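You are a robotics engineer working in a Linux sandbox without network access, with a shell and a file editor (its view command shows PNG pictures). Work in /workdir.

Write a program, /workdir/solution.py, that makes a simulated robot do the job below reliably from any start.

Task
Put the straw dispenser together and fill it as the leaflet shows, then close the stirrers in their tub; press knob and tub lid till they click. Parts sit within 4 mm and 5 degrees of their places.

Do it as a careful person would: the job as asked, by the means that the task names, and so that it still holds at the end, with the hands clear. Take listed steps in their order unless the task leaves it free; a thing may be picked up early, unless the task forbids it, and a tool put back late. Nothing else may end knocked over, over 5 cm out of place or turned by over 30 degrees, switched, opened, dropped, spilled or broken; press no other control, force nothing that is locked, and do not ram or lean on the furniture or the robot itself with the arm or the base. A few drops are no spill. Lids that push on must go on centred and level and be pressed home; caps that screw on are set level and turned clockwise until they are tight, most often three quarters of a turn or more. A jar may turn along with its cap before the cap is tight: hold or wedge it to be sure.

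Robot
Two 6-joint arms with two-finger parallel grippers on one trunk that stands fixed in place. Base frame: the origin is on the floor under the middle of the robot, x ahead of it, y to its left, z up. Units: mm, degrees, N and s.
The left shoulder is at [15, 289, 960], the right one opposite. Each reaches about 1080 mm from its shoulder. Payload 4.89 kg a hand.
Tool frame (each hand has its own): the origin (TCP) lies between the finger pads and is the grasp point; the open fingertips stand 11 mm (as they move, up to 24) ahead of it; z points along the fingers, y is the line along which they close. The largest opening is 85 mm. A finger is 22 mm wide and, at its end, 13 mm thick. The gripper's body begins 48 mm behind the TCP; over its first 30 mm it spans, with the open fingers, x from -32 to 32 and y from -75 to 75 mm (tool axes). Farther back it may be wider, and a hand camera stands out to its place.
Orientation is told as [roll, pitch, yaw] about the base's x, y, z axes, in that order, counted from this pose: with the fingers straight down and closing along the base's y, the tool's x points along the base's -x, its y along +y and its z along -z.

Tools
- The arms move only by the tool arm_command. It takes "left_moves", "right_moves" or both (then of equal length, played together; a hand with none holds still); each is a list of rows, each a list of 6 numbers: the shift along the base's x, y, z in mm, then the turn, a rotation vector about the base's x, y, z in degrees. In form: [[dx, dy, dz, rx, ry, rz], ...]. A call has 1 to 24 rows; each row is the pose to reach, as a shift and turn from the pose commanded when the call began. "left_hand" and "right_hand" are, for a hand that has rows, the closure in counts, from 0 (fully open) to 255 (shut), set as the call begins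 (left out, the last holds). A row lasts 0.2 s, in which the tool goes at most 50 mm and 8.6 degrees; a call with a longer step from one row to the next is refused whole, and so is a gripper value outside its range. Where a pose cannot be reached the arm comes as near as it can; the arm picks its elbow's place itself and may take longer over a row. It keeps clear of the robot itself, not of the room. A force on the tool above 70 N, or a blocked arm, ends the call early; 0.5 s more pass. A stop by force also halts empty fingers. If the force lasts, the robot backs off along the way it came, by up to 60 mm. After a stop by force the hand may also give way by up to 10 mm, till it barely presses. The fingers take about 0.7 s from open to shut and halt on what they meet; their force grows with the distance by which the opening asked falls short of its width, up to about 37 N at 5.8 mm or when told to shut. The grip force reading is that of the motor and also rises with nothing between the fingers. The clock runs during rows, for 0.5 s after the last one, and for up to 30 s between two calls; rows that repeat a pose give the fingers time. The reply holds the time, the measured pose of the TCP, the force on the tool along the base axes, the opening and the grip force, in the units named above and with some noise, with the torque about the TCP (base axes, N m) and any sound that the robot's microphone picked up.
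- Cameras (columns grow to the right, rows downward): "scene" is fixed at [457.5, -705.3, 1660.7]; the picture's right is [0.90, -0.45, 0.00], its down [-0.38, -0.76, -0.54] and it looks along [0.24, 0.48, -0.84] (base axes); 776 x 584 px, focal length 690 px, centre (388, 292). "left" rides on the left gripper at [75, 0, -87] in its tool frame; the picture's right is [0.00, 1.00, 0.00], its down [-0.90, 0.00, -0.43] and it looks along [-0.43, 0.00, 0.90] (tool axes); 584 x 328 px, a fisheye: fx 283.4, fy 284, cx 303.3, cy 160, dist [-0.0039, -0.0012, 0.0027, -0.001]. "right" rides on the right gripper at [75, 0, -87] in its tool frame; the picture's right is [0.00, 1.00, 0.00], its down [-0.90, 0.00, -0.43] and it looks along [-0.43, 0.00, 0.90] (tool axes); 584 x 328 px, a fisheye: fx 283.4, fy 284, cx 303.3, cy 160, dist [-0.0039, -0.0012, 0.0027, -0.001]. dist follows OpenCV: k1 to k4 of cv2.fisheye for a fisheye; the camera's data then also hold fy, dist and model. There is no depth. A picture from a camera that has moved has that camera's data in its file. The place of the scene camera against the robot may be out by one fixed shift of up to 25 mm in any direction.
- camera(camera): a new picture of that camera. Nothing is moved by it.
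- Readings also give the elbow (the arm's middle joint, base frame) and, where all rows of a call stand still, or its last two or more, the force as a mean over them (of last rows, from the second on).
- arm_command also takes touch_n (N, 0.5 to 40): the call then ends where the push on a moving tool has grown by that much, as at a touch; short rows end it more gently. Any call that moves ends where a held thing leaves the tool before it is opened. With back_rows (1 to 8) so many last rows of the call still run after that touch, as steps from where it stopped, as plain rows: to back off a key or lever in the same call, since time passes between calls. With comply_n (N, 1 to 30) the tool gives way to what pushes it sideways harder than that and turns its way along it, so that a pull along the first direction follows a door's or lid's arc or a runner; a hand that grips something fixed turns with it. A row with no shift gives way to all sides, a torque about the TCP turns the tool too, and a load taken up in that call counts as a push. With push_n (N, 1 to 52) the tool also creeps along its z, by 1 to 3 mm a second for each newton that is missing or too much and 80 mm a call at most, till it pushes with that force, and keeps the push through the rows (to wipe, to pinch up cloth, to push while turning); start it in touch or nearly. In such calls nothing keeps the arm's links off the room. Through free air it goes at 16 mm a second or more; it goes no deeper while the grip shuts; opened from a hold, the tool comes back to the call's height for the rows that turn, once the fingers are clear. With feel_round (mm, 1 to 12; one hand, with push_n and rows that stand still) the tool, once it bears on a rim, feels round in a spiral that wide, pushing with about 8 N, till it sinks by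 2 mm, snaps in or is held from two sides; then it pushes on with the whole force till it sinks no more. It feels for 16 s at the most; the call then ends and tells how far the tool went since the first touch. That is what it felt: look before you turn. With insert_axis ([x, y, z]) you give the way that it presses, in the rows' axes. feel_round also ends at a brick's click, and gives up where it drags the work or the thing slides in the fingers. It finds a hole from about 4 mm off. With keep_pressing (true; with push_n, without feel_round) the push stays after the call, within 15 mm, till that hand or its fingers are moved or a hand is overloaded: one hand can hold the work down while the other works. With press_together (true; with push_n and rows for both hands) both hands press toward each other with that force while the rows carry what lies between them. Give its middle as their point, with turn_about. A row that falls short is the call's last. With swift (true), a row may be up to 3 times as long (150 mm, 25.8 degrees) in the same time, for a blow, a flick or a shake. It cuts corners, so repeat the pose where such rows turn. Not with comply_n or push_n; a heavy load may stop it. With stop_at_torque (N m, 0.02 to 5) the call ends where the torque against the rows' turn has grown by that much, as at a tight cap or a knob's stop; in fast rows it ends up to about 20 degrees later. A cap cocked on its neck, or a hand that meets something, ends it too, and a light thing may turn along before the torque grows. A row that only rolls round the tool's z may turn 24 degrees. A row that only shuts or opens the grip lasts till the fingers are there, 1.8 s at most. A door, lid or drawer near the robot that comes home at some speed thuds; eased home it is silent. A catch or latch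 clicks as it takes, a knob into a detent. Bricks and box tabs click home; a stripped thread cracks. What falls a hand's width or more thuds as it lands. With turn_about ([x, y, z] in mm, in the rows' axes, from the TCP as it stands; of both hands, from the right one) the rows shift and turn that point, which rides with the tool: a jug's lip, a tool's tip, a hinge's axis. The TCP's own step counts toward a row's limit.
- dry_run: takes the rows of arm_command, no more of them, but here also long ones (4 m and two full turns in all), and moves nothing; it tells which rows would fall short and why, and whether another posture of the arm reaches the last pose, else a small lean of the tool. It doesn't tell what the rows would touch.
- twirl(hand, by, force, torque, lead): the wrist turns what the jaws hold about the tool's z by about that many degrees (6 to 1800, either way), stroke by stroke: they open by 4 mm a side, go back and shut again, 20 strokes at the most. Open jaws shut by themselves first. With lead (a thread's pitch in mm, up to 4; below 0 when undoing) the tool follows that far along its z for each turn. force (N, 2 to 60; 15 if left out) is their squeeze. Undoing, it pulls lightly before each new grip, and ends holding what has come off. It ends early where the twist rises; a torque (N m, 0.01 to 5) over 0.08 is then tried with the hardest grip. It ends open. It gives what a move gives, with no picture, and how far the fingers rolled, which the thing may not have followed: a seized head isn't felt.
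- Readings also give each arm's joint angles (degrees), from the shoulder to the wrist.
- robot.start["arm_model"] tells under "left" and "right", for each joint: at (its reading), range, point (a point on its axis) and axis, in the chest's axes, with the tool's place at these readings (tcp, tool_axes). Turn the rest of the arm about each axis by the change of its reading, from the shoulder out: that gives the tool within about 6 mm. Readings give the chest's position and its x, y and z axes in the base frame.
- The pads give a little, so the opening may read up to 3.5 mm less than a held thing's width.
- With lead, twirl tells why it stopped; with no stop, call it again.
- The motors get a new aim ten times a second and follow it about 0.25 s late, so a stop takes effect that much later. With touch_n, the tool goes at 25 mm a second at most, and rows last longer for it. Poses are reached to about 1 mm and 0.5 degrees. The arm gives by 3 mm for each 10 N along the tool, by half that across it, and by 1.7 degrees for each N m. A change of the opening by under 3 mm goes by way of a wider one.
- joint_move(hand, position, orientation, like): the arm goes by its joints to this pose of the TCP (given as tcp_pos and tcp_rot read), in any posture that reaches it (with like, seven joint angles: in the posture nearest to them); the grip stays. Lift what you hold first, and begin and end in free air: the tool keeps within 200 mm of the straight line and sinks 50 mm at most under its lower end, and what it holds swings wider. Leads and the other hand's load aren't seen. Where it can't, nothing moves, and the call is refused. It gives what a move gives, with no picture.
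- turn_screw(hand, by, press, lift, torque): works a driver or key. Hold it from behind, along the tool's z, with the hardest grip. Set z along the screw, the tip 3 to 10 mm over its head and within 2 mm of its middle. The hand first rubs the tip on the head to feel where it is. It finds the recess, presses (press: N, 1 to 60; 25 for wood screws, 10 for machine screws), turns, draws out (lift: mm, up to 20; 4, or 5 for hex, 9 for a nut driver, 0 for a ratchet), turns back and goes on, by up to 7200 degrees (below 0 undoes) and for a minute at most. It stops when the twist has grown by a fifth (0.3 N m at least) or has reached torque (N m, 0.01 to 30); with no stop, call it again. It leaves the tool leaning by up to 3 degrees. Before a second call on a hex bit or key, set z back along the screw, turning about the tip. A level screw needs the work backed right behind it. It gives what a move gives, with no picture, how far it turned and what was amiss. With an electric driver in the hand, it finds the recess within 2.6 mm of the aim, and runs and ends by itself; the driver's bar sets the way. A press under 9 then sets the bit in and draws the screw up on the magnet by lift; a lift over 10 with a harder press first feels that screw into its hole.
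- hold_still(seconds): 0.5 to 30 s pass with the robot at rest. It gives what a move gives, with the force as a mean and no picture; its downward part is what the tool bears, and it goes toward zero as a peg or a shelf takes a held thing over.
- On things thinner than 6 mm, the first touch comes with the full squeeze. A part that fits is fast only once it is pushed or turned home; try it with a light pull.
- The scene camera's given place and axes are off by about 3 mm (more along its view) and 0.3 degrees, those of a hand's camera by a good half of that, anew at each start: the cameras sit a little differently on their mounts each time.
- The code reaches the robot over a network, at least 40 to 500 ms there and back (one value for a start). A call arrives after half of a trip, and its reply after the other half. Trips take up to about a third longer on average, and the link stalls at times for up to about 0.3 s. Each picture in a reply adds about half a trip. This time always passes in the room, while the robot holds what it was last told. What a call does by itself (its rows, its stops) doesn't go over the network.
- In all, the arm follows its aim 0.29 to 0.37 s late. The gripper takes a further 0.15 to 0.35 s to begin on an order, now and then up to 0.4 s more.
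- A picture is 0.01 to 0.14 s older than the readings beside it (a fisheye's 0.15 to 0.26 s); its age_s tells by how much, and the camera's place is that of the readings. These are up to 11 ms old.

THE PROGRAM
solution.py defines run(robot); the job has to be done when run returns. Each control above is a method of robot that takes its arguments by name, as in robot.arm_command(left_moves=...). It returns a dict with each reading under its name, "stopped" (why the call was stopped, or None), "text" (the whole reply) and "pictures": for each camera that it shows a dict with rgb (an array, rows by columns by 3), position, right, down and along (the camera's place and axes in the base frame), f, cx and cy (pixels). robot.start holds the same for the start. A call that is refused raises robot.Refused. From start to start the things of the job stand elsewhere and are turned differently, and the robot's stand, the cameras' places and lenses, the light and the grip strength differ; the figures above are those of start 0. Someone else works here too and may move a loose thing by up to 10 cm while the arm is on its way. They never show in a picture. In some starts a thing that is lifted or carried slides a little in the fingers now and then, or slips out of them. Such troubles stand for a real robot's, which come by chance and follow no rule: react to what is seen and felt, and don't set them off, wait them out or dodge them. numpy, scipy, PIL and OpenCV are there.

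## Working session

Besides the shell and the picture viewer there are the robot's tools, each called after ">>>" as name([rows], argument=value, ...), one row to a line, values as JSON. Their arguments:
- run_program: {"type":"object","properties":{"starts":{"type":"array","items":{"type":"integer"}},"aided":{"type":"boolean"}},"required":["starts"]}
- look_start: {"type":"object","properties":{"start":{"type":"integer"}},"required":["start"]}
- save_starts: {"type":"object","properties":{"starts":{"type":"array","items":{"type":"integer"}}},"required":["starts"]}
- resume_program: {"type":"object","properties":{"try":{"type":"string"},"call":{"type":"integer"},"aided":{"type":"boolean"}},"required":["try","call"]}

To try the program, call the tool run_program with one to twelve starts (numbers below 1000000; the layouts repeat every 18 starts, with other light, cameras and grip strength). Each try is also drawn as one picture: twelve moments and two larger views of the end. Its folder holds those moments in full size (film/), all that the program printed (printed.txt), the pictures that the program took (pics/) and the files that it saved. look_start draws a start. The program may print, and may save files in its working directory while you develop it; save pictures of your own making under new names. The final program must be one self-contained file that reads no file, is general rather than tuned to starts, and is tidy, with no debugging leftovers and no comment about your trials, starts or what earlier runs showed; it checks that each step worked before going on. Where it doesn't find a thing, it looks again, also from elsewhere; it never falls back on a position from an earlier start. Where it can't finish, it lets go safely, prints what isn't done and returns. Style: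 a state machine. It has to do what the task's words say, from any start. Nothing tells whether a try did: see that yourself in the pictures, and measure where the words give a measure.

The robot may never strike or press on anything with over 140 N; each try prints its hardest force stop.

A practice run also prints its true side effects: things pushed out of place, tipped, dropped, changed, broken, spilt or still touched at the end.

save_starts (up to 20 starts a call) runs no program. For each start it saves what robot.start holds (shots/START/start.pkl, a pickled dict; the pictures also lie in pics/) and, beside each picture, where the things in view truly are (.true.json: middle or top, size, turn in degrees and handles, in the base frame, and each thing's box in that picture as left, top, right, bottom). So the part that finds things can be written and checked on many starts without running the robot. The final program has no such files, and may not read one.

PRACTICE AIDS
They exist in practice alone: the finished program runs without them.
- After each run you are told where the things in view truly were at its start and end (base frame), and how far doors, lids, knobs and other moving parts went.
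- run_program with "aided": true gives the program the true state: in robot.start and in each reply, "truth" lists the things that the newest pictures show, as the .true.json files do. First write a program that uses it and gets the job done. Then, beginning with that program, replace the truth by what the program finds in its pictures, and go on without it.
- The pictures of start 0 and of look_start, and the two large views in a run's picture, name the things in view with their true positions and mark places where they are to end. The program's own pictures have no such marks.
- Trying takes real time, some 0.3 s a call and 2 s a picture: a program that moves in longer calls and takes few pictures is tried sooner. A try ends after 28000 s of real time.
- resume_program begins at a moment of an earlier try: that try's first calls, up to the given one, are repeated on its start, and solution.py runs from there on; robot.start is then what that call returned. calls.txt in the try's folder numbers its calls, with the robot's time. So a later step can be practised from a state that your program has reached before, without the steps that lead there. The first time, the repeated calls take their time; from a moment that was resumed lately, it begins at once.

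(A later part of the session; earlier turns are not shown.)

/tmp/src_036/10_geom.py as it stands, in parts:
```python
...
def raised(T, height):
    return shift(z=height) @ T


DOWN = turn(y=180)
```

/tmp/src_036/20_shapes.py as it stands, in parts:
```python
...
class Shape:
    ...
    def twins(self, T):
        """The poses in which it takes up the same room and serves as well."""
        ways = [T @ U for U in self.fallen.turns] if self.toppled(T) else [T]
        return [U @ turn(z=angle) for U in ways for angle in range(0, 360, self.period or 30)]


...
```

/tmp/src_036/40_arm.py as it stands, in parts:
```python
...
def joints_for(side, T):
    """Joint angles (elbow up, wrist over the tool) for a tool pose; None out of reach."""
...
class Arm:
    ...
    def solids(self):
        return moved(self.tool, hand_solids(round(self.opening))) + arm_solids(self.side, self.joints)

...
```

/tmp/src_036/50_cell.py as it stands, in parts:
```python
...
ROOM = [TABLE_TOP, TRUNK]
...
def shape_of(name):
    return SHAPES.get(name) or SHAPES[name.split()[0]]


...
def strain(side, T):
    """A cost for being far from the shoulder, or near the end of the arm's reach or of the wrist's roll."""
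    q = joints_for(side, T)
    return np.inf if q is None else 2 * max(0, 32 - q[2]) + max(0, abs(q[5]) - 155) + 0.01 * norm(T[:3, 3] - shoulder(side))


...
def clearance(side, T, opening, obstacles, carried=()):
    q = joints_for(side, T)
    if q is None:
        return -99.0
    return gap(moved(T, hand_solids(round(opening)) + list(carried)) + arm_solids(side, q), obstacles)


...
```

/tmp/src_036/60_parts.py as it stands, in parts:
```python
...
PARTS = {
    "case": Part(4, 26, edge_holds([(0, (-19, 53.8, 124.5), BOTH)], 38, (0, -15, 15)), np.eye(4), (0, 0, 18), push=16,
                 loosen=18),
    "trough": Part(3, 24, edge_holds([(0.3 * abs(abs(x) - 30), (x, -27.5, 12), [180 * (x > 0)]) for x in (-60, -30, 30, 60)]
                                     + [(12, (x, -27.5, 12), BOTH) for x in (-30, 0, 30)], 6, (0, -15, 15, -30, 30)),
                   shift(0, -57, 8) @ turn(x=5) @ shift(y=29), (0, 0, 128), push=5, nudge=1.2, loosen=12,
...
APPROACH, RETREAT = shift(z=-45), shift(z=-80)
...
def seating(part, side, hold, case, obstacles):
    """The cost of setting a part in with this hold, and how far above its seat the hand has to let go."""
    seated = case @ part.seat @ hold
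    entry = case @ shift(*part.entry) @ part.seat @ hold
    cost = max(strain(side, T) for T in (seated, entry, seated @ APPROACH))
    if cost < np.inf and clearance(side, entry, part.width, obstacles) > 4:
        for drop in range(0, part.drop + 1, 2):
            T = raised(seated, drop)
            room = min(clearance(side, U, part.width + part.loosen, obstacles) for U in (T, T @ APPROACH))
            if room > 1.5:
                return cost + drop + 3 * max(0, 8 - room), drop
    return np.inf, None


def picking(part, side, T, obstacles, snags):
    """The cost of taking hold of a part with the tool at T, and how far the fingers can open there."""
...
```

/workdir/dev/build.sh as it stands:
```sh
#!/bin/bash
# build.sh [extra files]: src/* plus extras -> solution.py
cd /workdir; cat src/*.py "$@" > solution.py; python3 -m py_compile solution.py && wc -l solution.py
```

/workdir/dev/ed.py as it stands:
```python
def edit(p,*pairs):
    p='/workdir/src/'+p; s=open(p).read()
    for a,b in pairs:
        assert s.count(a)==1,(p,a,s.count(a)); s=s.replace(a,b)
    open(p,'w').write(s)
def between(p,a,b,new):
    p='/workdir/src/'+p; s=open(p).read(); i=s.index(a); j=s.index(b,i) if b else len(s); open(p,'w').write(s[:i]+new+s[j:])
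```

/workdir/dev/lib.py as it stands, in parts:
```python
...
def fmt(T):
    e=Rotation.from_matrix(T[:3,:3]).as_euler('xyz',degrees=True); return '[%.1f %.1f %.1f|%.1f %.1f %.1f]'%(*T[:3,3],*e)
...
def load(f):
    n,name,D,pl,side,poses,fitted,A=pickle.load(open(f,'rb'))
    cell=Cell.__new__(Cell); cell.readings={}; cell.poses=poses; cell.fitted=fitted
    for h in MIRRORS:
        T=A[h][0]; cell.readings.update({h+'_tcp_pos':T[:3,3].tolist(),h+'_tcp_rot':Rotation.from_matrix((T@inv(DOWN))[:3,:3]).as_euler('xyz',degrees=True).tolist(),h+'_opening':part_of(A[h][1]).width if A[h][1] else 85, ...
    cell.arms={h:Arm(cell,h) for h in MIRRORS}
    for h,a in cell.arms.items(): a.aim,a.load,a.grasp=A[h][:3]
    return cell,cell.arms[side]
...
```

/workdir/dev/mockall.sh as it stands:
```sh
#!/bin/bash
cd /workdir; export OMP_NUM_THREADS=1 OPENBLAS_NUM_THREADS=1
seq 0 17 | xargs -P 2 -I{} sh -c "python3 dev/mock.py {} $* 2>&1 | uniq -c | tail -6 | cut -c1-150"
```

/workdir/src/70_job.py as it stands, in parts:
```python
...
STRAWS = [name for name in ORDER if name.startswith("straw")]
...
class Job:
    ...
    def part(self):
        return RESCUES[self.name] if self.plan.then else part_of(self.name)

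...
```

```bash
cd /workdir; grep -m3 "find straw\|find board" runs/037_start101/trace.txt; cat > dev/q.py <<'E'
exec(open('/workdir/dev/lib.py').read())
for n in (156,184):
    cell,arm=load(f'runs/037_start101/state_{n}.pkl'); cell.snags=[]
    C=cell.poses['case']; p=PARTS['straw']; print(fmt(C))
    for s in STRAWS: print(s,fmt(cell.poses[s]))
    ob=cell.solids('straw 1')+ROOM
    for cost,hold in p.holds[:6]:
        print(cost,fmt(hold@DOWN),[picking(p,'right',T@hold,ob,[]) for T in shape_of('straw').twins(cell.poses['straw 1'])],seating(p,'right',hold,C,ob),seating(p,'left',hold,C,ob))
E
python3 dev/q.py | sed 's/np.float64//g' | cut -c1-200
```

```text
    find board 2 [606.5 -402.4 740.0|0.0 0.0 2.0]0.81 [606.3 253.9 740.0|-0.0 -0.0 2.9]0.60
    find straw [615.6 -402.5 766.9|0.0 -0.8 91.9]0.80 [527.7 -428.0 743.8|0.0 -0.8 92.2]0.79 [584.8 -403.9 766.4|0.0 -0.4 92.0]0.78 [554.4 -405.3 764.0|0.0 0.3 91.8]0.75
    find board 2 [607.0 -402.3 740.0|0.0 0.0 2.0]0.96 [606.1 253.5 740.0|-0.0 -0.0 2.8]0.61
[651.2 -71.2 740.0|0.0 0.0 34.5]
straw 1 [527.7 -428.0 743.8|0.0 -0.8 92.2]
straw 2 [554.4 -405.3 764.0|0.0 0.3 91.8]
straw 3 [584.8 -403.9 766.4|0.0 -0.4 92.0]
straw 4 [615.6 -402.5 766.9|0.0 -0.8 91.9]
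0 [-15.0 0.0 19.5|0.0 -0.0 0.0] [(inf, None), (inf, None)] ((6.772804977309197), 0) ((7.534880944935187), 0)
0 [15.0 -0.0 19.5|0.0 -0.0 180.0] [(inf, None), (inf, None)] ((18.634121643908568), 0) ((7.617628068219846), 0)
10 [-15.0 0.0 21.0|0.0 -0.0 0.0] [(inf, None), (inf, None)] ((6.77068401135851), 0) ((7.532974552078145), 0)
10 [15.0 -0.0 21.0|0.0 -0.0 180.0] [(inf, None), (inf, None)] ((18.632089641449607), 0) ((7.615742388870594), 0)
12 [-19.5 0.0 21.3|0.0 -12.0 0.0] [(inf, None), (inf, None)] ((6.725470834974266), 0) ((7.5210592425993354), 0)
12 [-10.5 0.0 21.3|0.0 12.0 0.0] [(inf, None), (inf, None)] ((6.861155070467775), 0) ((7.544378163880826), 0)
[651.5 -71.5 740.0|0.0 0.0 34.5]
straw 1 [523.0 -405.5 768.3|0.0 -1.0 92.5]
straw 2 [553.8 -404.6 768.5|0.0 -0.5 92.2]
straw 3 [584.7 -403.5 768.3|0.0 -0.4 92.1]
straw 4 [615.8 -402.5 768.0|0.0 -0.2 91.9]
0 [-15.0 0.0 19.5|0.0 -0.0 0.0] [((23.032797279355314), 19), ((22.382645286059116), 19)] ((6.774474521622753), 0) ((7.5395821615433), 0)
0 [15.0 -0.0 19.5|0.0 -0.0 180.0] [((22.382645286059116), 19), ((23.0327972793553), 19)] ((18.61846640253706), 0) ((7.622421481491986), 0)
10 [-15.0 0.0 21.0|0.0 -0.0 0.0] [((23.027600710967068), 19), ((22.3774430137905), 19)] ((6.772354077018195), 0) ((7.5376769607888745), 0)
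10 [15.0 -0.0 21.0|0.0 -0.0 180.0] [((22.3774430137905), 19), ((23.027600710967054), 19)] ((18.616434844925728), 0) ((7.620536991318653), 0)
12 [-19.5 0.0 21.3|0.0 -12.0 0.0] [((23.044874895803208), 19), ((21.98342253879799), 19)] ((6.727141506875154), 0) ((7.525747201722173), 0)
12 [-10.5 0.0 21.3|0.0 12.0 0.0] [((22.658915228360748), 19), ((22.390739534691114), 19)] ((6.862834990090745), 0) ((7.549095297511611), 0)
```

```bash
cd /workdir; python3 - <<'E'
exec(open('/workdir/dev/ed.py').read())
edit('60_parts.py',('''    cost = max(strain(side, T) for T in (seated, entry, seated @ APPROACH))
    if cost < np.inf and clearance''','''    overhead = raised(entry, 0 if part.entry[2] else 90)
    cost = max(strain(side, T) for T in (seated, entry, overhead, seated @ APPROACH))
    if cost < np.inf and clearance'''))
E
for k in $(seq 0 17); do echo $k $(grep -c "== pick case" /tmp/mock$k/trace.txt) $(grep -A1 "== choose knob" /tmp/mock$k/trace.txt | grep plan | tail -1); done > /tmp/before.txt;  dev/mockall.sh 2>&1 | grep -v "put together\|finish end"; for k in $(seq 0 17); do echo $k $(grep -c "== pick case" /tmp/mock$k/trace.txt) $(grep -A1 "== choose knob" /tmp/mock$k/trace.txt | grep plan | tail -1); done > /tmp/after.txt; paste /tmp/before.txt /tmp/after.txt
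```

```text
Still running in the background as job /tmp/bash_jobs.1000/5d561b652238 (pid 3512).
```

```bash
cat /tmp/bash_jobs.1000/5d561b652238/stdout
```

```text
0 1 plan right 62 [7.1 -4.0 18.9|12.3 11.7 2.5] 0	0 1 plan right 69 [7.1 -4.0 18.9|12.3 11.7 2.5] 0
1 1 plan right 33 [7.1 0.0 19.4|0.0 12.0 0.0] 0	1 1 plan right 33 [7.1 0.0 19.4|0.0 12.0 0.0] 0
2 1 plan right 38 [7.1 0.0 19.4|0.0 12.0 0.0] 0	2 1 plan right 38 [7.1 0.0 19.4|0.0 12.0 0.0] 0
3 1 plan right 33 [7.1 0.0 19.4|0.0 12.0 0.0] 0	3 1 plan right 33 [7.1 0.0 19.4|0.0 12.0 0.0] 0
4 0 plan right 45 [7.1 0.0 19.4|0.0 12.0 0.0] 0	4 0 plan right 45 [7.1 0.0 19.4|0.0 12.0 0.0] 0
5 0 plan right 44 [7.1 -0.0 19.4|0.0 -12.0 180.0] 0	5 0 plan right 44 [7.1 -0.0 19.4|0.0 -12.0 180.0] 0
6 0 plan right 37 [7.1 0.0 19.4|0.0 12.0 0.0] 0	6 0 plan right 37 [7.1 0.0 19.4|0.0 12.0 0.0] 0
7 0 plan right 48 [7.1 0.0 19.4|0.0 12.0 0.0] 0	7 0 plan right 62 [7.1 -4.0 18.9|12.3 11.7 2.5] 0
8 1 plan right 35 [7.1 0.0 19.4|0.0 12.0 0.0] 0	8 1 plan right 35 [7.1 0.0 19.4|0.0 12.0 0.0] 0
9 0 plan right 33 [7.1 0.0 19.4|0.0 12.0 0.0] 0	9 0 plan right 33 [7.1 0.0 19.4|0.0 12.0 0.0] 0
10 0 plan right 33 [7.1 0.0 19.4|0.0 12.0 0.0] 0	10 0 plan right 33 [7.1 0.0 19.4|0.0 12.0 0.0] 0
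11 0 plan right 56 [7.1 0.0 19.4|0.0 12.0 0.0] 0	11 1 plan right 33 [7.1 0.0 19.4|0.0 12.0 0.0] 0
12 0 plan right 38 [7.1 0.0 19.4|0.0 12.0 0.0] 0	12 0 plan right 38 [7.1 0.0 19.4|0.0 12.0 0.0] 0
13 0 plan right 31 [7.1 0.0 19.4|0.0 12.0 0.0] 0	13 0 plan right 31 [7.1 0.0 19.4|0.0 12.0 0.0] 0
14 1 plan right 33 [7.1 0.0 19.4|0.0 12.0 0.0] 0	14 1 plan right 33 [7.1 0.0 19.4|0.0 12.0 0.0] 0
15 0 plan right 31 [7.1 0.0 19.4|0.0 12.0 0.0] 0	15 0 plan right 31 [7.1 0.0 19.4|0.0 12.0 0.0] 0
16 1 plan right 32 [7.1 0.0 19.4|0.0 12.0 0.0] 0	16 1 plan right 32 [7.1 0.0 19.4|0.0 12.0 0.0] 0
17 1 plan right 36 [7.1 0.0 19.4|0.0 12.0 0.0] 0	17 1 plan right 36 [7.1 0.0 19.4|0.0 12.0 0.0] 0
```

```bash
cd /workdir; python3 - <<'E'
exec(open('/workdir/dev/ed.py').read())
edit('60_parts.py',('''    overhead = raised(entry, 0 if part.entry[2] else 90)
    cost = max(strain(side, T) for T in (seated, entry, overhead, seated @ APPROACH))
    if cost < np.inf and clearance(side, entry, part.width, obstacles) > 4:
''','''    cost = max(strain(side, T) for T in (seated, entry, seated @ APPROACH))
    from_above = part.entry[2] > 0 or joints_for(side, raised(entry, 80)) is not None
    if cost < np.inf and from_above and clearance(side, entry, part.width, obstacles) > 4:
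'''))
E
export OMP_NUM_THREADS=1; for k in 7 11; do (python3 dev/mock.py $k >/dev/null 2>&1; echo $k $(grep -c "== pick case" /tmp/mock$k/trace.txt) $(grep -A1 "== choose knob" /tmp/mock$k/trace.txt | grep plan | tail -1) ) & done; wait; cat src/20_shapes.py
```

```text
7 0 plan right 62 [7.1 -4.0 18.9|12.3 11.7 2.5] 0
11 1 plan right 33 [7.1 0.0 19.4|0.0 12.0 0.0] 0


# ---------------------------------------------------------------- what the things look like
# An outline is a table with a row for each edge point: its place, the edge's direction,
# a point on the inner side, and the colour step expected inwards (zero: any step will do).

ANY = (0.0, 0.0, 0.0)
DARK = (-0.15, -0.65, -0.2)
LIGHT = (0.4, 0.3, 0.3)
RED = (1.0, -0.5, -0.5)
YELLOW = (0.0, 1.0, -1.0)
TEAL = (-1.0, 0.3, 0.3)


def edge_rows(points, directions, inside, colour):
    rows = np.empty((len(points), 12))
    rows[:, :3], rows[:, 3:6], rows[:, 6:9], rows[:, 9:] = points, directions, inside, colour
    return rows


def line(a, b, colour=ANY, inwards=(0, 0, 0), pitch=5.0):
    a, b = np.array(a, float), np.array(b, float)
    count = max(2, int(norm(b - a) / pitch))
    points = a + (b - a) * ((np.arange(count) + 1) / (count + 1))[:, None]
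    return edge_rows(points, unit(b - a), points + inwards, colour)


def circle(centre, radius, axis=Z, colour=ANY, pitch=3.0):
    u = unit(np.cross(axis, Y))
    v = np.cross(axis, u)
    angle = np.linspace(0, 2 * np.pi, max(12, int(2 * np.pi * radius / pitch)), endpoint=False)[:, None]
    points = centre + radius * (np.cos(angle) * u + np.sin(angle) * v)
    return edge_rows(points, np.cos(angle) * v - np.sin(angle) * u, centre, colour)


def barrel(a, b, radius, eye, colour=ANY, radius_b=None, pitch=4.0, ends=(True, True)):
    """Silhouette of a cylinder or cone from a to b."""
    a, b = np.array(a, float), np.array(b, float)
    radius_b = radius_b or radius
    axis = unit(b - a)
    slope = (radius_b - radius) / norm(b - a)
    along = (eye - a) @ axis
    across = eye - a - along * axis
    edges = [np.empty((0, 12))]
    cos = (radius + slope * along) / (norm(across) + 1e-6)
    if abs(cos) < 1:
        for side in (1, -1):
            out = cos * unit(across) + side * np.sqrt(1 - cos * cos) * np.cross(axis, unit(across))
            edges.append(line(a + radius * out, b + radius_b * out, colour, -out, pitch))
    for centre, r, sign, wanted in ((a, radius, -1, ends[0]), (b, radius_b, 1, ends[1])):
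        if wanted:
            rim = circle(centre, r, axis, colour, min(pitch, 3.0))
            wall_seen = np.sum((unit(rim[:, :3] - centre) - slope * axis) * (eye - rim[:, :3]), 1) > 0
            rim[:, 6:9] = (a + b) / 2
            edges.append(rim[wall_seen != (sign * (eye - centre) @ axis > 0)])
    return np.vstack(edges)


def block(low, high, eye, colour=ANY, pitch=5.0, corner=0.0):
    """Silhouette of a box."""
    bounds = np.array([low, high], float)
    seen = np.array([eye < bounds[0], eye > bounds[1]])
    edges = [np.empty((0, 12))]
    for k, m, n in itertools.product(range(3), range(2), range(2)):
        i, j = (k + 1) % 3, (k + 2) % 3
        if seen[m, i] != seen[n, j] and bounds[1, k] - bounds[0, k] > 2 * corner + 2:
            ends, inwards = np.empty((2, 3)), np.zeros(3)
            ends[:, k], ends[:, i], ends[:, j] = bounds[:, k] + [corner, -corner], bounds[m, i], bounds[n, j]
            inwards[i], inwards[j] = 1 - 2 * m, 1 - 2 * n
            edges.append(line(*ends, colour, inwards, pitch))
    return np.vstack(edges)


def case_outline(eye):
    """Origin: on the table under the middle of the roller; x to the knob, y to the back."""
    edges = [line([-208, y, 6], [121, y, 6], pitch=7) for y in (-63.3, 61.9)]
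    edges += [line([x, -63, 6], [x, 62, 6]) for x in (-208.8, 121.3)]
    edges += [line([-112, y, 124.5], [112, y, 124.5], pitch=7) for y in (52.7, 54.9)]
    edges += [circle([-173, 13, 37], r, pitch=5) for r in (24.1, 26.1)]
    edges.append(line([-112, 52.7, 77.8], [112, 52.7, 77.8], DARK, -Y - Z))
    if eye[1] > 16 - 0.55 * (eye[2] - 57):
        edges.append(line([-112, 16, 57], [112, 16, 57], DARK, Y))
    for side in (1, -1):
        mirror = np.array([side, 1, 1])
        pieces = [([112, 16, 57], [112, 52.7, 77.8], DARK, -side * X), ([118, 54.9, 6], [118, 54.9, 124.5])]
        for x in (112, 118):
            pieces += [([x, 8.5, 124.5], [x, 53, 124.5]), ([x, -26, 124.5], [x, -8.5, 124.5]),
                       ([x, -27.8, 6], [x, -27.8, 123]), ([x, -4.45, 41], [x, -4.45, 117]),
                       ([x, 4.45, 41], [x, 4.45, 117])]
        pieces += [([112, y, 124.5], [118, y, 124.5], ANY, (0, 0, 0), 1.5) for y in (-8.5, 8.5)]
        for y, out in ((-23.4, -1), (-11.8, 1)):
            x = 112 if (eye[1] - y) * out > 0 else 108
            pieces.append(([x, y, 38], [x, y, 117], DARK, -out * Y))
        edges += [line(mirror * a, mirror * b, *rest) for a, b, *rest in pieces]
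    return np.vstack(edges)


def case_solids():
    solids = [((-208.8, -63.3, 0), (121.3, 61.9, 8)), ((-118, 52.7, 0), (118, 54.9, 124.5))]
    for x, channel in ((-118, -112), (112, 108)):
        solids += [((x, -27.8, 0), (x + 6, -4.5, 124)), ((x, 4.5, 0), (x + 6, 54.9, 124.5)),
                   ((x, -5, 0), (x + 6, 5, 40.4)), ((channel, -23.4, 36), (channel + 4, -11.8, 118))]
    ramp = shift(0, 16, 57) @ turn(x=29.5)
    return solids + [((-112, 0, -6), (112, 42, 0), ramp), ((-191, -5, 0), (-155, 31, 37))]


def trough_outline(eye):
    """From above, its inner walls show better than its foot, which blends with its shadow."""
    edges = [block((-103.1, -28.4, 0.5), (103.1, 28.4, 16.7), eye, DARK, pitch=3, corner=7.5)]
    if norm(eye) < 190:
        edges += [line([-96, 26.5 * side, 16.7], [96, 26.5 * side, 16.7], DARK, -side * Y, 3)
                  for side in (1, -1) if eye[1] * side < 10]
    elif eye[2] > norm(eye[:2]):
        edges = [edges[0][edges[0][:, 2] > 16]]
        for out, half, run, pitch in ((X, 101.3, 19 * Y, 2), (Y, 25.7, 94 * X, 3)):
            edges += [line(side * half * out + 2 * Z - run, side * half * out + 2 * Z + run, DARK, Z + side * out, pitch)
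                      for side in (1, -1) if (half - side * eye @ out) / eye[2] > norm(eye) / 1000]
    return np.vstack(edges)


def roller_outline(eye):
    return np.vstack([barrel(-107.3 * X, 107.3 * X, 14.6, eye, DARK, pitch=5),
                      barrel(113 * X, 121 * X, 3.9, eye, ANY, pitch=3, ends=(False, False)),
                      barrel(-121 * X, -113 * X, 3.9, eye, ANY, pitch=3, ends=(False, False))])


def long_axle_outline(eye):
    """Only a view from abeam tells it from the edge of the board."""
    rows = barrel(120 * X, 131 * X, 3.9, eye, LIGHT, pitch=1, ends=(False, False))
    return rows if abs(eye[0]) < 140 else rows[:0]


def knob_outline(eye):
    """The bore opens towards -x."""
    edges = [barrel(-6.6 * X, 7.4 * X, 15, eye, RED, pitch=2)]
    for x in (-6.6, 7.4):
        rim = circle(x * X, 15, X, RED, 2)
        rim[:, 6:9] = rim[:, :3] * [0, 1, 1]
        faces = np.sum(rim[:, 6:9] * (eye - rim[:, :3]), 1) > 0
        edges = [edges[0][np.abs(edges[0][:, 0] - x) > 0.01]] + edges[1:] + [rim[faces]]
    if unit(eye + 11.6 * X)[0] < -0.3:
        edges.append(circle(-11.6 * X, 4.6, X, DARK, 1.5))
    dark = barrel(-11.6 * X, 11 * X, 15, eye, DARK, pitch=2.5)
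    return np.vstack(edges + [dark[np.abs(dark[:, 0] - 0.4) > 8]])


def window_outline(eye):
    """Only the dark bar at its top shows well; its short ends get as much say as they need."""
    coarse, fine = (block((-99.7, -2.9, 72), (99.7, 2.9, 83), eye, DARK, pitch) for pitch in (3, 1))
    return np.vstack([coarse[coarse[:, 3] > 0.5], fine[fine[:, 3] < 0.5]])


def pane_outline(eye):
    """The window lying down, when its clear pane shows faintly."""
    corners = [(-111, 0, 72), (-111, 0, 0), (111, 0, 0), (111, 0, 72)]
    return np.vstack([window_outline(eye)] + [line(a, b, pitch=4) for a, b in zip(corners, corners[1:])])


def straw_outline(eye):
    return barrel(-98.5 * X, 98.5 * X, 5, eye, YELLOW)


def cover_outline(eye):
    edges = [barrel(35 * Z, 46 * Z, 11.8, eye, DARK, pitch=1.5)]
    across = np.linspace(-0.9, 0.9, 19)
    for side in (1, -1):
        low = 0 if eye[1] * side > 46 else 11.5
        edges.append(line([-121, 46 * side, low], [121, 46 * side, low]))
        arch = np.c_[np.full(19, 121.5 * side), 46 * across, 25 - 13.5 * across ** 2]
        edges.append(edge_rows(arch, unit(np.c_[0 * across, np.full(19, 46), -27 * across]), 0, ANY))
        if eye[0] * side > 122:
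            edges.append(line([121.5 * side, -46, 0], [121.5 * side, 46, 0]))
    return np.vstack(edges)


def hollow_outline(eye):
    """The cover overturned."""
    edges = [barrel(35 * Z, 46 * Z, 11.8, eye, DARK, pitch=1.5)] if abs(eye[1]) > -1.3 * eye[2] else []
    for side in (1, -1):
        edges += [line([-121, 46 * side, z], [121, 46 * side, z]) for z in ((0, 11.5) if abs(eye[1]) > 70 else (0,))]
        edges.append(line([121.5 * side, -46, 0], [121.5 * side, 46, 0], pitch=2))
    return np.vstack(edges)


def tub_outline(eye):
    return np.vstack([barrel(0 * Z, 114 * Z, 20.7, eye, radius_b=25.2, ends=(False, False)),
                      circle(118 * Z, 25.8, pitch=2), circle(0.5 * Z, 20.7, pitch=4)])


def bundle_outline(eye):
    abeam = abs(unit(eye - 57 * Z)[2]) < 0.45
    rows = barrel((0 if abeam else 18) * Z, 114 * Z, 11.8, eye, RED, pitch=2.5, ends=(abeam, True))
    return rows[(rows[:, 2] < 40) | (rows[:, 2] > 74)]


def lid_outline(eye):
    return circle(12 * Z, 29.2, Z, LIGHT)


def board_outline(eye):
    return block((-159.5, -134.5, 0.5), (159.5, 134.5, 7.5), eye, TEAL, pitch=8, corner=6)


def leaflet_outline(eye):
    """Origin: the middle of its foot; x away from the robot."""
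    top = np.array([138.0, 0, 263])
    edges = [line(-210 * Y + Z, 210 * Y + Z), line(top - 210 * Y, top + 210 * Y)]
    return np.vstack(edges + [line(y * Y, top + y * Y) for y in (-210, 210)])


def box(low, high, frame=np.eye(4)):
    """A solid: the pose of its middle and its half sizes."""
    low, high = np.array(low, float), np.array(high, float)
    return frame @ shift(*(low + high) / 2), (high - low) / 2


def round_solids(radius, low, high, frame=np.eye(4)):
    half = 0.92 * radius, 0.39 * radius
    return [((-half[0], -half[1], low), (half[0], half[1], high), frame @ turn(z=angle)) for angle in (0, 45, 90, 135)]


def tube_solids(radius, low, high):
    return [((radius - 3, -0.4 * radius, low), (radius, 0.4 * radius, high), turn(z=angle)) for angle in range(0, 360, 45)]


def wire(solids, pitch):
    """Points along the edges of solids."""
    points = []
    for frame, half in solids:
        for k, a, b in itertools.product(range(3), (-1, 1), (-1, 1)):
            run = np.linspace(-1, 1, int(2 * half[k] / pitch) + 2)
            points.append(place(frame, np.roll(np.c_[run, a + 0 * run, b + 0 * run], k, 1) * half))
    return np.unique(np.vstack(points).round(1), axis=0)


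def moved(T, solids):
    return [(T @ frame, half) for frame, half in solids]


def gap(these, those, enough=30.0):
    """A lower bound on the distance between two sets of solids, by separating axes."""
    (A, a), (B, b) = ([np.array(column) for column in zip(*solids)] for solids in (these, those))
    offset = B[None, :, :3, 3] - A[:, None, :3, 3]
    A, B = A[:, :3, :3].transpose(0, 2, 1), B[:, :3, :3].transpose(0, 2, 1)
    extent = (np.abs(A) * a[..., None]).sum(1)[:, None] + (np.abs(B) * b[..., None]).sum(1)
    i, j = np.nonzero((np.abs(offset) - extent).max(-1) < enough)
    axes = np.concatenate([A[i], B[j], unit(np.cross(A[i, :, None], B[j, None]).reshape(-1, 9, 3))], 1)
    spans = np.concatenate([A[i] * a[i, :, None], B[j] * b[j, :, None]], 1)
    distance = np.abs(axes @ offset[i, j, :, None])[..., 0] - np.abs(axes @ spans.transpose(0, 2, 1)).sum(-1)
    return distance.max(1).min(initial=enough)


# How a thing may lie once it has toppled: pairs of attitude and level, its play then, its outline if that differs,
# and the turns that then leave it as good as it was.
Fallen = collections.namedtuple("Fallen", "postures play outline turns", defaults=[None, [np.eye(4)]])


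class Shape:
    """levels: heights at which its origin may rest. play: how far a first sighting may be off in each freedom.
    period: the turn about z after which it is the same (0: round). two_ended: it looks much the same turned about.
    telltale: a piece of its outline that only one of its ends has. slim: it looks much the same shifted along itself.
    sole: half sizes of a flat underside, whose height and slant follow from the planks that it lies on."""

    def __init__(self, outline, solids, levels, play, period=360, two_ended=False, telltale=None, slim=False,
                 hides_itself=False, fallen=None, sole=None):
        self.outline, self.solids = outline, [box(*solid) for solid in solids]
        self.levels, self.play, self.fallen = levels, np.array(play, float), fallen
        self.period, self.two_ended, self.telltale, self.slim = period, two_ended, telltale, slim
        self.lookalikes = [turn(z=180)] * two_ended + [shift(x) for x in (-15, -7, 0, 7, 15)] * slim
        self.sole, self.planks = sole, []
        self.hiders = self.solids if hides_itself else []
        self.corners = wire(self.solids, 500)
        self.middle = (self.corners.min(0) + self.corners.max(0)) / 2
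        self.radius = norm(self.corners[:, :2]).max()

    def toppled(self, T):
        return self.fallen is not None and lean(T) > 45

    def play_at(self, T):
        return np.array(self.fallen.play, float) if self.toppled(T) else self.play

    def outline_at(self, T):
        return self.toppled(T) and self.fallen.outline or self.outline

    def laid(self, T):
        """The pose in which it comes to lie at this spot."""
        if self.sole is None:
            return T
        flat = shift(*T[:2, 3]) @ turn(z=heading(T))
        grid = np.mgrid[-1:1:81j, -1:1:21j, 1:2].reshape(3, -1).T * [*self.sole, 1]
        ground = np.full(len(grid), TABLE)
        for frame, half in self.planks:
            ground[np.all(np.abs(place(inv(frame) @ flat, grid)[:, :2]) < half[:2] - 1, 1)] = BOARD
        along, across, height = optimize.linprog(Z, -grid, -ground, bounds=(None, None)).x
        return flat @ shift(z=height) @ turn(np.degrees(across), -np.degrees(along))

    def twins(self, T):
        """The poses in which it takes up the same room and serves as well."""
        ways = [T @ U for U in self.fallen.turns] if self.toppled(T) else [T]
        return [U @ turn(z=angle) for U in ways for angle in range(0, 360, self.period or 30)]


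def gap_between(A, B, shape):
    """How far apart two poses of a shape are at its rim, leaving out turns that do not show."""
    period = 180 if shape.two_ended else shape.period or 1e-6
    turned = abs((heading(A) - heading(B) + period / 2) % period - period / 2)
    return norm((A - B)[:2, 3]) + np.radians(turned) * shape.radius


LYING = turn(y=90)
FLAT = (4, 4, 0, 0, 0, 2)
PLANK = (-160, -135, 0), (160, 135, 8)
SHAPES = {
    "case": Shape(case_outline, case_solids(), [TABLE], FLAT, hides_itself=True),
    "trough": Shape(trough_outline, [((-104, -29, 0), (104, 29, 2)), ((-104, -29, 0), (104, -26, 17)),
                                     ((-104, 26, 0), (104, 29, 17)), ((-104, -29, 0), (-101, 29, 17)),
                                     ((101, -29, 0), (104, 29, 17))], [TABLE + 5], (4, 4, 0.4, 0.2, 0.2, 3), 180,
                    slim=True, sole=(101, 26.5)),
    "roller": Shape(roller_outline, round_solids(15, -108, 108, LYING) + [((-122, -3, -3), (134, 3, 3))],
                    [BOARD + 19, BOARD + 11], (4, 4, 2, 0, 1, 3), two_ended=True, telltale=long_axle_outline),
    "knob": Shape(knob_outline, round_solids(15, -12, 12, LYING), [BOARD + 16.5, TABLE + 15], (4, 4, 1, 0, 1, 10),
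                  two_ended=True, fallen=Fallen([(turn(y=-90), TABLE + 16)], (3, 4, 4, 0, 1, 1),
                                                turns=[turn(x=angle) for angle in range(0, 360, 30)])),
    "window": Shape(window_outline, [((-111, -1.5, 0), (111, 1.5, 83)), ((-100, -3, 72), (100, 3, 83))],
                    [BOARD + 1], (4, 4, 1.5, 0.3, 0.3, 3), 180, slim=True,
                    fallen=Fallen([(turn(x=90), BOARD), (turn(x=103), BOARD + 21), (turn(x=75), BOARD + 1)],
                                  (4, 4, 4, 4, 3, 2), pane_outline)),
    "straw": Shape(straw_outline, round_solids(5, -98.5, 98.5, LYING), [BOARD + 19, BOARD + 1], (4, 4, 3, 0, 1, 3), 180,
                   slim=True),
    "cover": Shape(cover_outline, [((-121.5, -46, 0), (121.5, 46, 13)), ((-121.5, -36, 0), (121.5, 36, 19)),
                                   ((-121.5, -22, 0), (121.5, 22, 24.5))] + round_solids(12, 35, 46),
                   [TABLE + 6], (4, 4, 3, 4, 4, 4), 180,
                   fallen=Fallen([(turn(x=137), TABLE + 45), (turn(x=180), TABLE + 50)], (4, 4, 4, 5, 3, 3), hollow_outline)),
    "tub": Shape(tub_outline, round_solids(23, 0, 60) + tube_solids(25, 60, 118), [BOARD], (4, 4, 2, 0.5, 0.5, 0), 0,
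                 fallen=Fallen([(turn(y=87.5), TABLE + 25)], (3, 4, 4, 4, 2, 0))),
    "bundle": Shape(bundle_outline, round_solids(12, 0, 114), [BOARD + 1], (4, 4, 1.5, 0.5, 0.5, 0), 0,
                    fallen=Fallen([(LYING, TABLE + 16)], (3, 4, 4, 4, 2, 0), turns=[np.eye(4), shift(z=114) @ DOWN])),
    "lid": Shape(lid_outline, round_solids(29.5, 0, 12), [TABLE + 6], (4, 4, 3, 8, 8, 0), 0),
    "board 1": Shape(board_outline, [PLANK] + [((-98, y, 0), (76, y + 17, 28)) for y in (-80, 63)], [TABLE], FLAT, 180),
    "board 2": Shape(board_outline, [PLANK] + [((6, y, 0), (24, y + 18, 32)) for y in (-87, 69)]
                     + round_solids(20, 0, 32, shift(-95)), [TABLE], FLAT, 180),
    "leaflet": Shape(leaflet_outline, [((0, -212, 0), (60, 212, 299), turn(y=27.7))], [TABLE], FLAT),
}


def fingertip(opening):
    """How far the fingertips stand ahead of the TCP."""
    return np.sqrt(57.2 ** 2 - (opening / 2 - 5.5) ** 2) - 32.7


@functools.lru_cache(None)
def hand_solids(opening):
    """The gripper in its tool frame."""
    pad, tip = opening / 2, fingertip(opening)
    link = np.degrees(np.arcsin((pad - 5.5) / 57.2))
    finger = [((-11, pad, tip - 38), (11, pad + 6.5, tip)), ((-11, pad + 6, tip - 40), (11, pad + 13, tip - 6)),
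              ((-13, pad + 2, tip - 57), (13, pad + 31, tip - 41)), ((-13, 59, -93), (13, 76, -35)),
              ((-19, -7, -6), (19, 7, 58), shift(0, 13, -81) @ turn(x=-link))]
    solids = [box(*b) for b in finger]
    body = [((-16, -22, -100), (16, 22, -49)), ((-20, -60, -100), (20, 60, -75)), ((-55, -18, -122), (-30, 18, -83)),
            ((-14, -17, -27), (14, 17, -1), shift(75, 0, -87) @ turn(y=-25.5))]
    return solids + moved(turn(z=180), solids) + [box(*b) for b in body + round_solids(38, -145, -99)]
```

```bash
cd /workdir; cat src/30_vision.py; ls src
```

```text
# ---------------------------------------------------------------- seeing

def sample(image, uv):
    uv = (uv - 0.5).astype(np.float32)
    return cv2.remap(image, uv[..., 0], uv[..., 1], cv2.INTER_LINEAR, borderMode=cv2.BORDER_REPLICATE)


def hidden(points, eye, solids):
    """Which points have one of the solids between them and the eye."""
    if not solids:
        return np.zeros(len(points), bool)
    frames, halves = (np.array(column) for column in zip(*solids))
    start = frames[:, :3, :3].transpose(0, 2, 1) @ (np.c_[points.T, eye] - frames[:, :3, 3:])
    start, ray, halves = start[..., :-1], start[..., -1:] - start[..., :-1] + 1e-9, halves[..., None] - 0.6
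    enter, leave = (-halves - start) / ray, (halves - start) / ray
    near, far = np.minimum(enter, leave).max(1), np.maximum(enter, leave).min(1)
    return np.any((far > np.maximum(near, 0)) & (near < 1), 0)


class Lens:
    """What is learnt about a hand camera: the colour of white and the error of its mount."""

    def __init__(self):
        self.white = None
        self.mount = np.zeros(6)
        self.certainty = np.diag(1 / np.array([2, 2, 3.5, 0.25, 0.25, 0.25]) ** 2)


class View:
    """A hand camera's picture, with the parts that the gripper hides masked."""

    def __init__(self, picture, lens, tool, opening, others=()):
        self.lens, self.tool, self.others = lens, tool, list(others)
        self.given = shift(*picture["position"])
        self.given[:3, :3] = np.c_[picture["right"], picture["down"], picture["along"]]
        self.focal = np.array([picture["f"], picture.get("fy", picture["f"])])
        self.centre = np.array([picture["cx"], picture["cy"]])
        self.dist = np.r_[np.asarray(picture["dist"])[::-1], 1]
        rgb = picture["rgb"].astype(np.float32)
        self.free = self.unmasked(rgb.shape[:2], opening)
        if lens.white is None:
            pixels = rgb[self.free > 0]
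            low, high = np.percentile(pixels.sum(1), [72, 92])
            lens.white = np.median(pixels[(pixels.sum(1) >= low) & (pixels.sum(1) <= high)], 0)
        self.image = cv2.GaussianBlur(rgb / lens.white, (0, 0), 0.6)

    @property
    def frame(self):
        return self.given @ twist(self.lens.mount)

    def project(self, points):
        local = place(inv(self.frame), points)
        radius = np.hypot(local[..., 0], local[..., 1]) + 1e-9
        angle = np.minimum(np.arctan2(radius, local[..., 2]), 1.5)
        return self.centre + self.focal * local[..., :2] * (angle * np.polyval(self.dist, angle ** 2) / radius)[..., None]

    def unmasked(self, size, opening):
        rows, columns = np.mgrid[:size[0], :size[1]]
        free = (norm((np.dstack([columns, rows]) - self.centre) / self.focal) < 0.97).astype(np.uint8)
        for solid in hand_solids(opening)[:11]:
            uv = self.project(place(self.tool, wire([solid], 12)))
            cv2.fillConvexPoly(free, cv2.convexHull(uv.astype(np.int32)), 0)
        return cv2.erode(free, np.ones((11, 11), np.uint8), borderValue=0).astype(np.float32)

    def displaced(self, T):
        """The same camera, moved by T."""
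        view = copy.copy(self)
        view.given, view.tool = T @ self.given, T @ self.tool
        return view

    def edges(self, shape, T, blockers=(), outline=None):
        """The outline of a shape at pose T as far as this view can show it, in base coordinates."""
        eye = self.frame[:3, 3]
        rows = (outline or shape.outline_at(T))(place(inv(T), eye))
        if not len(rows):
            return rows
        rows = np.c_[place(T, rows[:, :3]), rows[:, 3:6] @ T[:3, :3].T, place(T, rows[:, 6:9]), rows[:, 9:]]
        solids = list(blockers) + self.others + moved(T, shape.hiders)
        clear = sample(self.free, self.project(rows[None, :, :3]))[0] > 0.9
        end_on = norm(np.cross(rows[:, 3:6], unit(rows[:, :3] - eye))) < 0.25
        return rows[clear & ~end_on & ~hidden(rows[:, :3], eye, solids)]

    def normals(self, rows):
        """Picture points of edge rows with their tangents and inward normals."""
        uv = self.project(rows[..., :3])
        tangent = unit(self.project(rows[..., :3] + 0.1 * rows[..., 3:6]) - uv)
        normal = tangent[..., ::-1] * [-1, 1]
        inwards = np.sum((self.project(rows[..., :3] + 0.1 * unit(rows[..., 6:9] - rows[..., :3])) - uv) * normal, -1)
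        return uv, tangent, normal * np.where(inwards < 0, -1, 1)[..., None]

    def leverage(self, rows, frame):
        """By how many pixels each edge point moves along its normal for the six freedoms of a frame."""
        uv, _, normal = self.normals(rows)
        slope = np.stack([np.sum((self.project(rows[:, :3] + 0.1 * e) - uv) * normal, 1) for e in np.eye(3)], 1) * 10
        torque = np.radians(np.cross(rows[:, :3] - frame[:3, 3], slope))
        return np.c_[slope @ frame[:3, :3], torque @ frame[:3, :3]]


def response(step, colour):
    """How well steps in the picture agree with the expected colour steps."""
    return np.where(np.any(colour != 0, -1), np.sum(step * colour, -1), norm(step) / np.sqrt(3))


def tinted(pixels, colour):
    """How far (0 to 1) pixels have the colour that is expected on the inner side of their edge."""
    excess = np.where(colour.max(-1) < 0, 0.62 - pixels.max(-1), np.sum((pixels - 0.5) * colour, -1))
    return np.where(colour.any(-1), np.clip(excess / 0.14, 0, 1), 1)


def match_edges(view, rows, reach):
    """For each edge point the offset, in pixels along its normal, of the likeliest step, and its strength."""
    uv, tangent, normal = view.normals(rows)
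    offsets = np.arange(-reach - 1, reach + 1.01, 0.25)
    across = uv[:, None] + offsets[:, None] * normal[:, None]
    profile = np.mean([sample(view.image, across + k * tangent[:, None]) for k in (-1.5, 0, 1.5)], 0)
    slope = response(profile[:, 4:] - profile[:, :-4], rows[:, None, 9:]) / (0.3 + 0.7 * profile.mean((1, 2))[:, None])
    offsets = offsets[3:-3]
    before, here, after = slope[:, :-2], slope[:, 1:-1], slope[:, 2:]
    peak = (here >= after) & (here > before) & (here > 0.012)
    merit = np.where(peak, np.sqrt(np.abs(here)) * np.exp(-(offsets / reach) ** 2), 0)
    best = np.arange(len(rows)), merit.argmax(1)
    offset = offsets[best[1]] + 0.125 * (before - after)[best] / np.minimum((before - 2 * here + after)[best], -1e-9)
    return uv, normal, np.where(peak[best], offset, reach), np.where(peak[best], here[best], 0)


class Fit:
    """A pose, and the share of the outline that the pictures bear out."""

    def __init__(self, pose, agreeing, count):
        self.pose, self.share, self.merit = pose, agreeing / (count + 3), agreeing - 0.4 * count


CLOSE = (5, 3.5, 2.5, 2, 1.5, 1.5)
ROUGH = (8, 5, 3.5, 2.5, 2, 2)
PATIENT = (8, 8, 5, 5, 3.5, 3.5, 2.5, 2.5, 2, 2, 1.5, 1.5)


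def refine(shape, guess, views, play, blockers=(), reaches=CLOSE, pivot=np.eye(4), start=None, calibrate=False):
    """Fit a shape's pose to the edges in some views. play: how far each of its six freedoms, taken about the
    pivot, may be off. With calibrate, the mounts of the cameras are fitted along with it."""
    lenses = list({id(view.lens): view.lens for view in views}.values()) if calibrate else []
    mounts = [lens.mount.copy() for lens in lenses]
    prior = np.zeros((6 + 6 * len(lenses),) * 2)
    prior[:6, :6] = np.diag(1 / np.maximum(play, 1e-3) ** 2)
    for k, lens in enumerate(lenses, 1):
        prior[6 * k:6 * k + 6, 6 * k:6 * k + 6] = lens.certainty
    T = guess if start is None else start
    for reach in reaches:
        errors = [step_between(np.eye(4), inv(guess @ pivot) @ T @ pivot)] + [a.mount - b for a, b in zip(lenses, mounts)]
        information, pull, agreeing, count = prior.copy(), -prior @ np.concatenate(errors), 0, 0
        for view in views:
            rows = view.edges(shape, T, blockers)
            if not len(rows):
                continue
            uv, normal, offset, strength = match_edges(view, rows, reach)
            jacobian = np.hstack([view.leverage(rows, T @ pivot)]
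                                 + [-view.leverage(rows, view.frame) * (lens is view.lens) for lens in lenses])
            weight = np.minimum(strength / 0.06, 1) / (1 + (offset / (0.3 * reach)) ** 2)
            information += jacobian.T @ (jacobian * weight[:, None])
            pull += jacobian.T @ (offset * weight)
            tint = tinted(sample(view.image, (uv + (offset[:, None] + 2) * normal)[None])[0], rows[:, 9:])
            agreeing += np.sum((np.abs(offset) < 0.7 * reach) * np.minimum(strength / 0.025, 1) * tint)
            count += len(rows)
        change = np.linalg.solve(information, pull)
        T = T @ pivot @ twist(change[:6]) @ inv(pivot)
        for k, lens in enumerate(lenses, 1):
            lens.mount = lens.mount + change[6 * k:6 * k + 6]
    covariance = np.linalg.inv(information)
    for k, lens in enumerate(lenses, 1):
        lens.certainty = np.linalg.inv(covariance[6 * k:6 * k + 6, 6 * k:6 * k + 6])
    return Fit(T, agreeing, count)


def evidence(shape, T, views, blockers):
    """How clearly the views show the piece that tells one end of a shape from the other."""
    total = 0
    for view in views if shape.telltale else ():
        rows = view.edges(shape, T, blockers, shape.telltale)
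        if len(rows):
            _, _, offset, strength = match_edges(view, rows, 2.5)
            total += np.sum(np.minimum(strength, 0.2) * (np.abs(offset) < 1.5))
    return total


def refine_either_way(shape, guess, views, blockers=(), reaches=CLOSE):
    """The best of the fits from a guess and from the poses that look much like it."""
    play = shape.play_at(guess)
    fits = [refine(shape, shape.laid(guess), views, play, blockers, reaches)]
    fits += [refine(shape, shape.laid(fits[0].pose @ T), views, play, blockers, reaches) for T in shape.lookalikes]
    if shape.toppled(guess):
        fits.append(refine(shape, scatter(shape, guess, views, 1.5 * play, blockers), views, play, blockers))
    return max(fits, key=lambda fit: fit.merit + 100 * evidence(shape, fit.pose, views, blockers))


def scatter(shape, guess, views, play, blockers=(), pivot=np.eye(4)):
    """Try many poses around a guess, closing in on the one whose outline lies best on edges."""
    random = np.random.default_rng(0)
    best, play, frame = np.zeros(6), np.asarray(play, float), guess @ pivot
    for width, blur, tries in ((1.0, 4.0, 1500), (0.35, 2.5, 500), (0.15, 1.5, 400), (0.06, 1.0, 300)):
        trials = best + random.normal(size=(tries, 6)) * play * width
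        trials[0] = best
        spin = frame[:3, :3] @ Rotation.from_rotvec(trials[:, 3:], degrees=True).as_matrix()
        origin, back = place(frame, trials[:, :3])[:, None], inv(frame @ twist(best))
        score = -0.02 * np.sum((trials / np.maximum(play, 1e-3)) ** 2, 1)
        for view in views:
            rows = view.edges(shape, frame @ twist(best) @ inv(pivot), blockers)
            rows = rows[::len(rows) // 90 + 1]
            if not len(rows):
                continue
            local = place(back, rows[:, :3]), rows[:, 3:6] @ back[:3, :3].T, place(back, rows[:, 6:9])
            points, directions, inside = (vectors @ spin.transpose(0, 2, 1) for vectors in local)
            uv, _, normal = view.normals(np.concatenate([points + origin, directions, inside + origin], -1))
            image = cv2.GaussianBlur(view.image, (0, 0), 0.6 * blur)
            inner, outer = sample(image, uv + blur * normal), sample(image, uv - blur * normal)
            contrast = response(inner - outer, rows[:, 9:]) / (0.3 + 0.35 * (inner + outer).mean(-1))
            score += np.mean(np.tanh(contrast / 0.25) * sample(view.free, uv), 1) / len(views)
        best = trials[score.argmax()]
    return frame @ twist(best) @ inv(pivot)


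def track(shape, guess, views, play, leeway, blockers=(), pivot=np.eye(4)):
    """Fit a shape at its expected pose, or within the wider leeway where that agrees clearly better."""
    widely = functools.partial(refine, shape, guess, views, leeway, blockers, pivot=pivot)
    fits = [widely(start=scatter(shape, guess, views, leeway, blockers, pivot)), widely(ROUGH)]
    fits += [widely(start=fits[0].pose @ shift(x)) for x in (-8, -4, 4, 8) if shape.slim]
    far = max(fits, key=lambda fit: fit.share - 0.004 * apart(guess @ pivot, fit.pose @ pivot)[0])
    near = refine(shape, guess, views, play, blockers, pivot=pivot)
    return far if far.share > near.share + 0.06 else near


def search(shape, views, height, region, blockers, attitude, yaws, keep):
    """Look for a shape anywhere in a region (x0, x1, y0, y1), its origin at the given height.
    The outline is slid over views from above; returns (score, pose), the best first."""
    eye = place(inv(attitude), 2000 * Z)
    rows = shape.outline_at(attitude)(eye)
    rows = rows[~hidden(rows[:, :3], eye, shape.hiders)]
    points, inside = place(attitude, rows[:, :3]), place(attitude, rows[:, 6:9])
    normal = np.cross(rows[:, 3:6] @ attitude[:3, :3].T, Z)
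    level = norm(normal) > 0.4
    normal = unit(normal) * np.where(np.sum(normal * (inside - points), 1) < 0, -1, 1)[:, None]
    points, normal, colours = points[level], normal[level], rows[level, 9:]
    radius, cell = norm(points[:, :2]).max(), 2.5 if shape.radius < 150 else 4
    low = np.array(region[::2]) - radius - 4 * cell
    size = [fft.next_fast_len(int(n)) for n in (np.array(region[1::2]) + radius + 4 * cell - low) / cell]
    ground = np.stack(np.meshgrid(*(a + cell * np.arange(n) for a, n in zip(low, size)), indexing="ij"), -1)
    free = np.ones(size, np.uint8)
    for corners in (wire([solid], 500) for solid in blockers):
        if corners[:, 2].max() > BOARD + 4:
            cv2.fillConvexPoly(free, cv2.convexHull(((corners[:, :2] - low) / cell).astype(np.int32)[:, ::-1]), 0)
    kinds = np.c_[np.round(points[:, 2] / max(12, np.ptp(points[:, 2]) / 8)), colours]
    layers = []
    for kind in np.unique(kinds, axis=0):
        members = (kinds == kind).all(1)
        plane = np.dstack([ground, np.full(size, height + points[members, 2].mean())])
        total, weights = 0, 1e-3
        for view in views:
            uv = view.project(plane)
            flat = cv2.GaussianBlur(sample(view.image, uv), (0, 0), 0.8)
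            dx, dy = np.gradient(flat, axis=(0, 1))
            gradient = (dx + 1j * dy) / (0.3 + 0.7 * flat.mean(-1, keepdims=True))
            if kind[1:].any():
                field = gradient @ kind[1:]
                field *= cv2.dilate(tinted(flat, kind[1:]), np.ones((5, 5))) / (np.abs(field) + 0.05)
            else:
                field = np.mean(gradient ** 2, -1)
                field = field / (np.abs(field) + 0.02 ** 2)
            ray = view.frame[:3, 3] - plane
            weight = sample(view.free, uv) * (np.abs(ray[..., 2]) / norm(ray)) ** 6
            total, weights = total + weight * field, weights + weight
        layers.append((members, 1 if kind[1:].any() else 2, fft.fft2((free * total / weights).astype(np.complex64))))
    if yaws is None:
        period = 360 if shape.toppled(attitude) else 180 if shape.two_ended else max(shape.period, 1)
        yaws = np.arange(0, period, np.degrees(min(2.2 * cell / radius, 0.2)))
    best, best_yaw = np.full(size, -1.0), np.zeros(size)
    for yaw in yaws:
        spin, spectrum = np.exp(1j * np.radians(yaw)), 0
        for members, power, layer in layers:
            spots = (points[members, 0] + 1j * points[members, 1]) * spin / cell
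            kernel = np.zeros(size, np.complex64)
            np.add.at(kernel, (np.round(spots.real).astype(int), np.round(spots.imag).astype(int)),
                      ((normal[members, 0] + 1j * normal[members, 1]) * spin) ** power)
            spectrum = spectrum + layer * fft.fft2(kernel).conj()
        score = fft.ifft2(spectrum).real / len(points)
        best_yaw[score > best] = yaw
        best = np.maximum(best, score)
    best[((ground < region[::2]) | (ground > region[1::2])).any(-1)] = -1
    found = []
    for _ in range(keep):
        peak = np.unravel_index(best.argmax(), size)
        T = shift(*ground[peak], height) @ turn(z=best_yaw[peak]) @ attitude
        found.append((best[peak], T))
        offset = (ground - ground[peak]) @ turn(z=best_yaw[peak])[:2, :2]
        best[(np.abs(offset) < np.maximum(0.9 * np.abs(points[:, :2]).max(0), 9)).all(-1)] = -1
    return found


def find(shape, views, region, blockers=(), keep=4, yaws=None, hints=(), fallen=False):
    """Fits of a shape at different places in a region that no blocker takes up, the most convincing first."""
    postures = [(np.eye(4), level) for level in shape.levels] + (shape.fallen.postures if fallen and shape.fallen else [])
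    guesses, fits = [(0.45, T) for T in hints], []
    for attitude, level in postures:
        guesses += search(shape, views, level, region, blockers, attitude, yaws, keep)
    for score, T in guesses:
        fit = refine_either_way(shape, T, views, blockers, ROUGH)
        if not blockers or gap(moved(fit.pose, shape.solids), blockers) > -6:
            fits.append((fit.share + 0.7 * score, fit))
    distinct = []
    for _, fit in sorted(fits, key=lambda pair: -pair[0]):
        level_with = (moved(raised(other.pose, fit.pose[2, 3] - other.pose[2, 3]), shape.solids) for other in distinct)
        if all(gap(moved(fit.pose, shape.solids), solids) > 3 for solids in level_with):
            distinct.append(fit)
    return distinct
10_geom.py
20_shapes.py
30_vision.py
40_arm.py
50_cell.py
60_parts.py
70_job.py
```

```bash
cd /workdir; dev/build.sh; head -5 solution.py; awk 'length>120' solution.py | wc -l; awk 'length>125 {print FILENAME": "FNR": "length}' src/*.py; python3 -m pyflakes solution.py 2>&1 | head; python3 - <<'E'
import re,ast
s=open('/workdir/solution.py').read(); t=ast.parse(s)
names=[n.name for n in ast.walk(t) if isinstance(n,(ast.FunctionDef,ast.ClassDef))]+[x.id for n in t.body if isinstance(n,ast.Assign) for tg in n.targets for x in ast.walk(tg) if isinstance(x,ast.Name)]
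print([n for n in names if len(re.findall(r'\b'+n+r'\b',s))<2])
attrs={n.attr for n in ast.walk(t) if isinstance(n,ast.Attribute) and isinstance(n.ctx,ast.Store)}
print([a for a in attrs if not any(isinstance(n,ast.Attribute) and n.attr==a and isinstance(n.ctx,ast.Load) for n in ast.walk(t))])
E
```

```text
1822 solution.py
import collections
import copy
import functools
import itertools
import re
28
src/20_shapes.py: 333: 126
src/60_parts.py: 166: 126
src/60_parts.py: 180: 127
src/70_job.py: 419: 128
python3.13: No module named pyflakes
[]
[]
```

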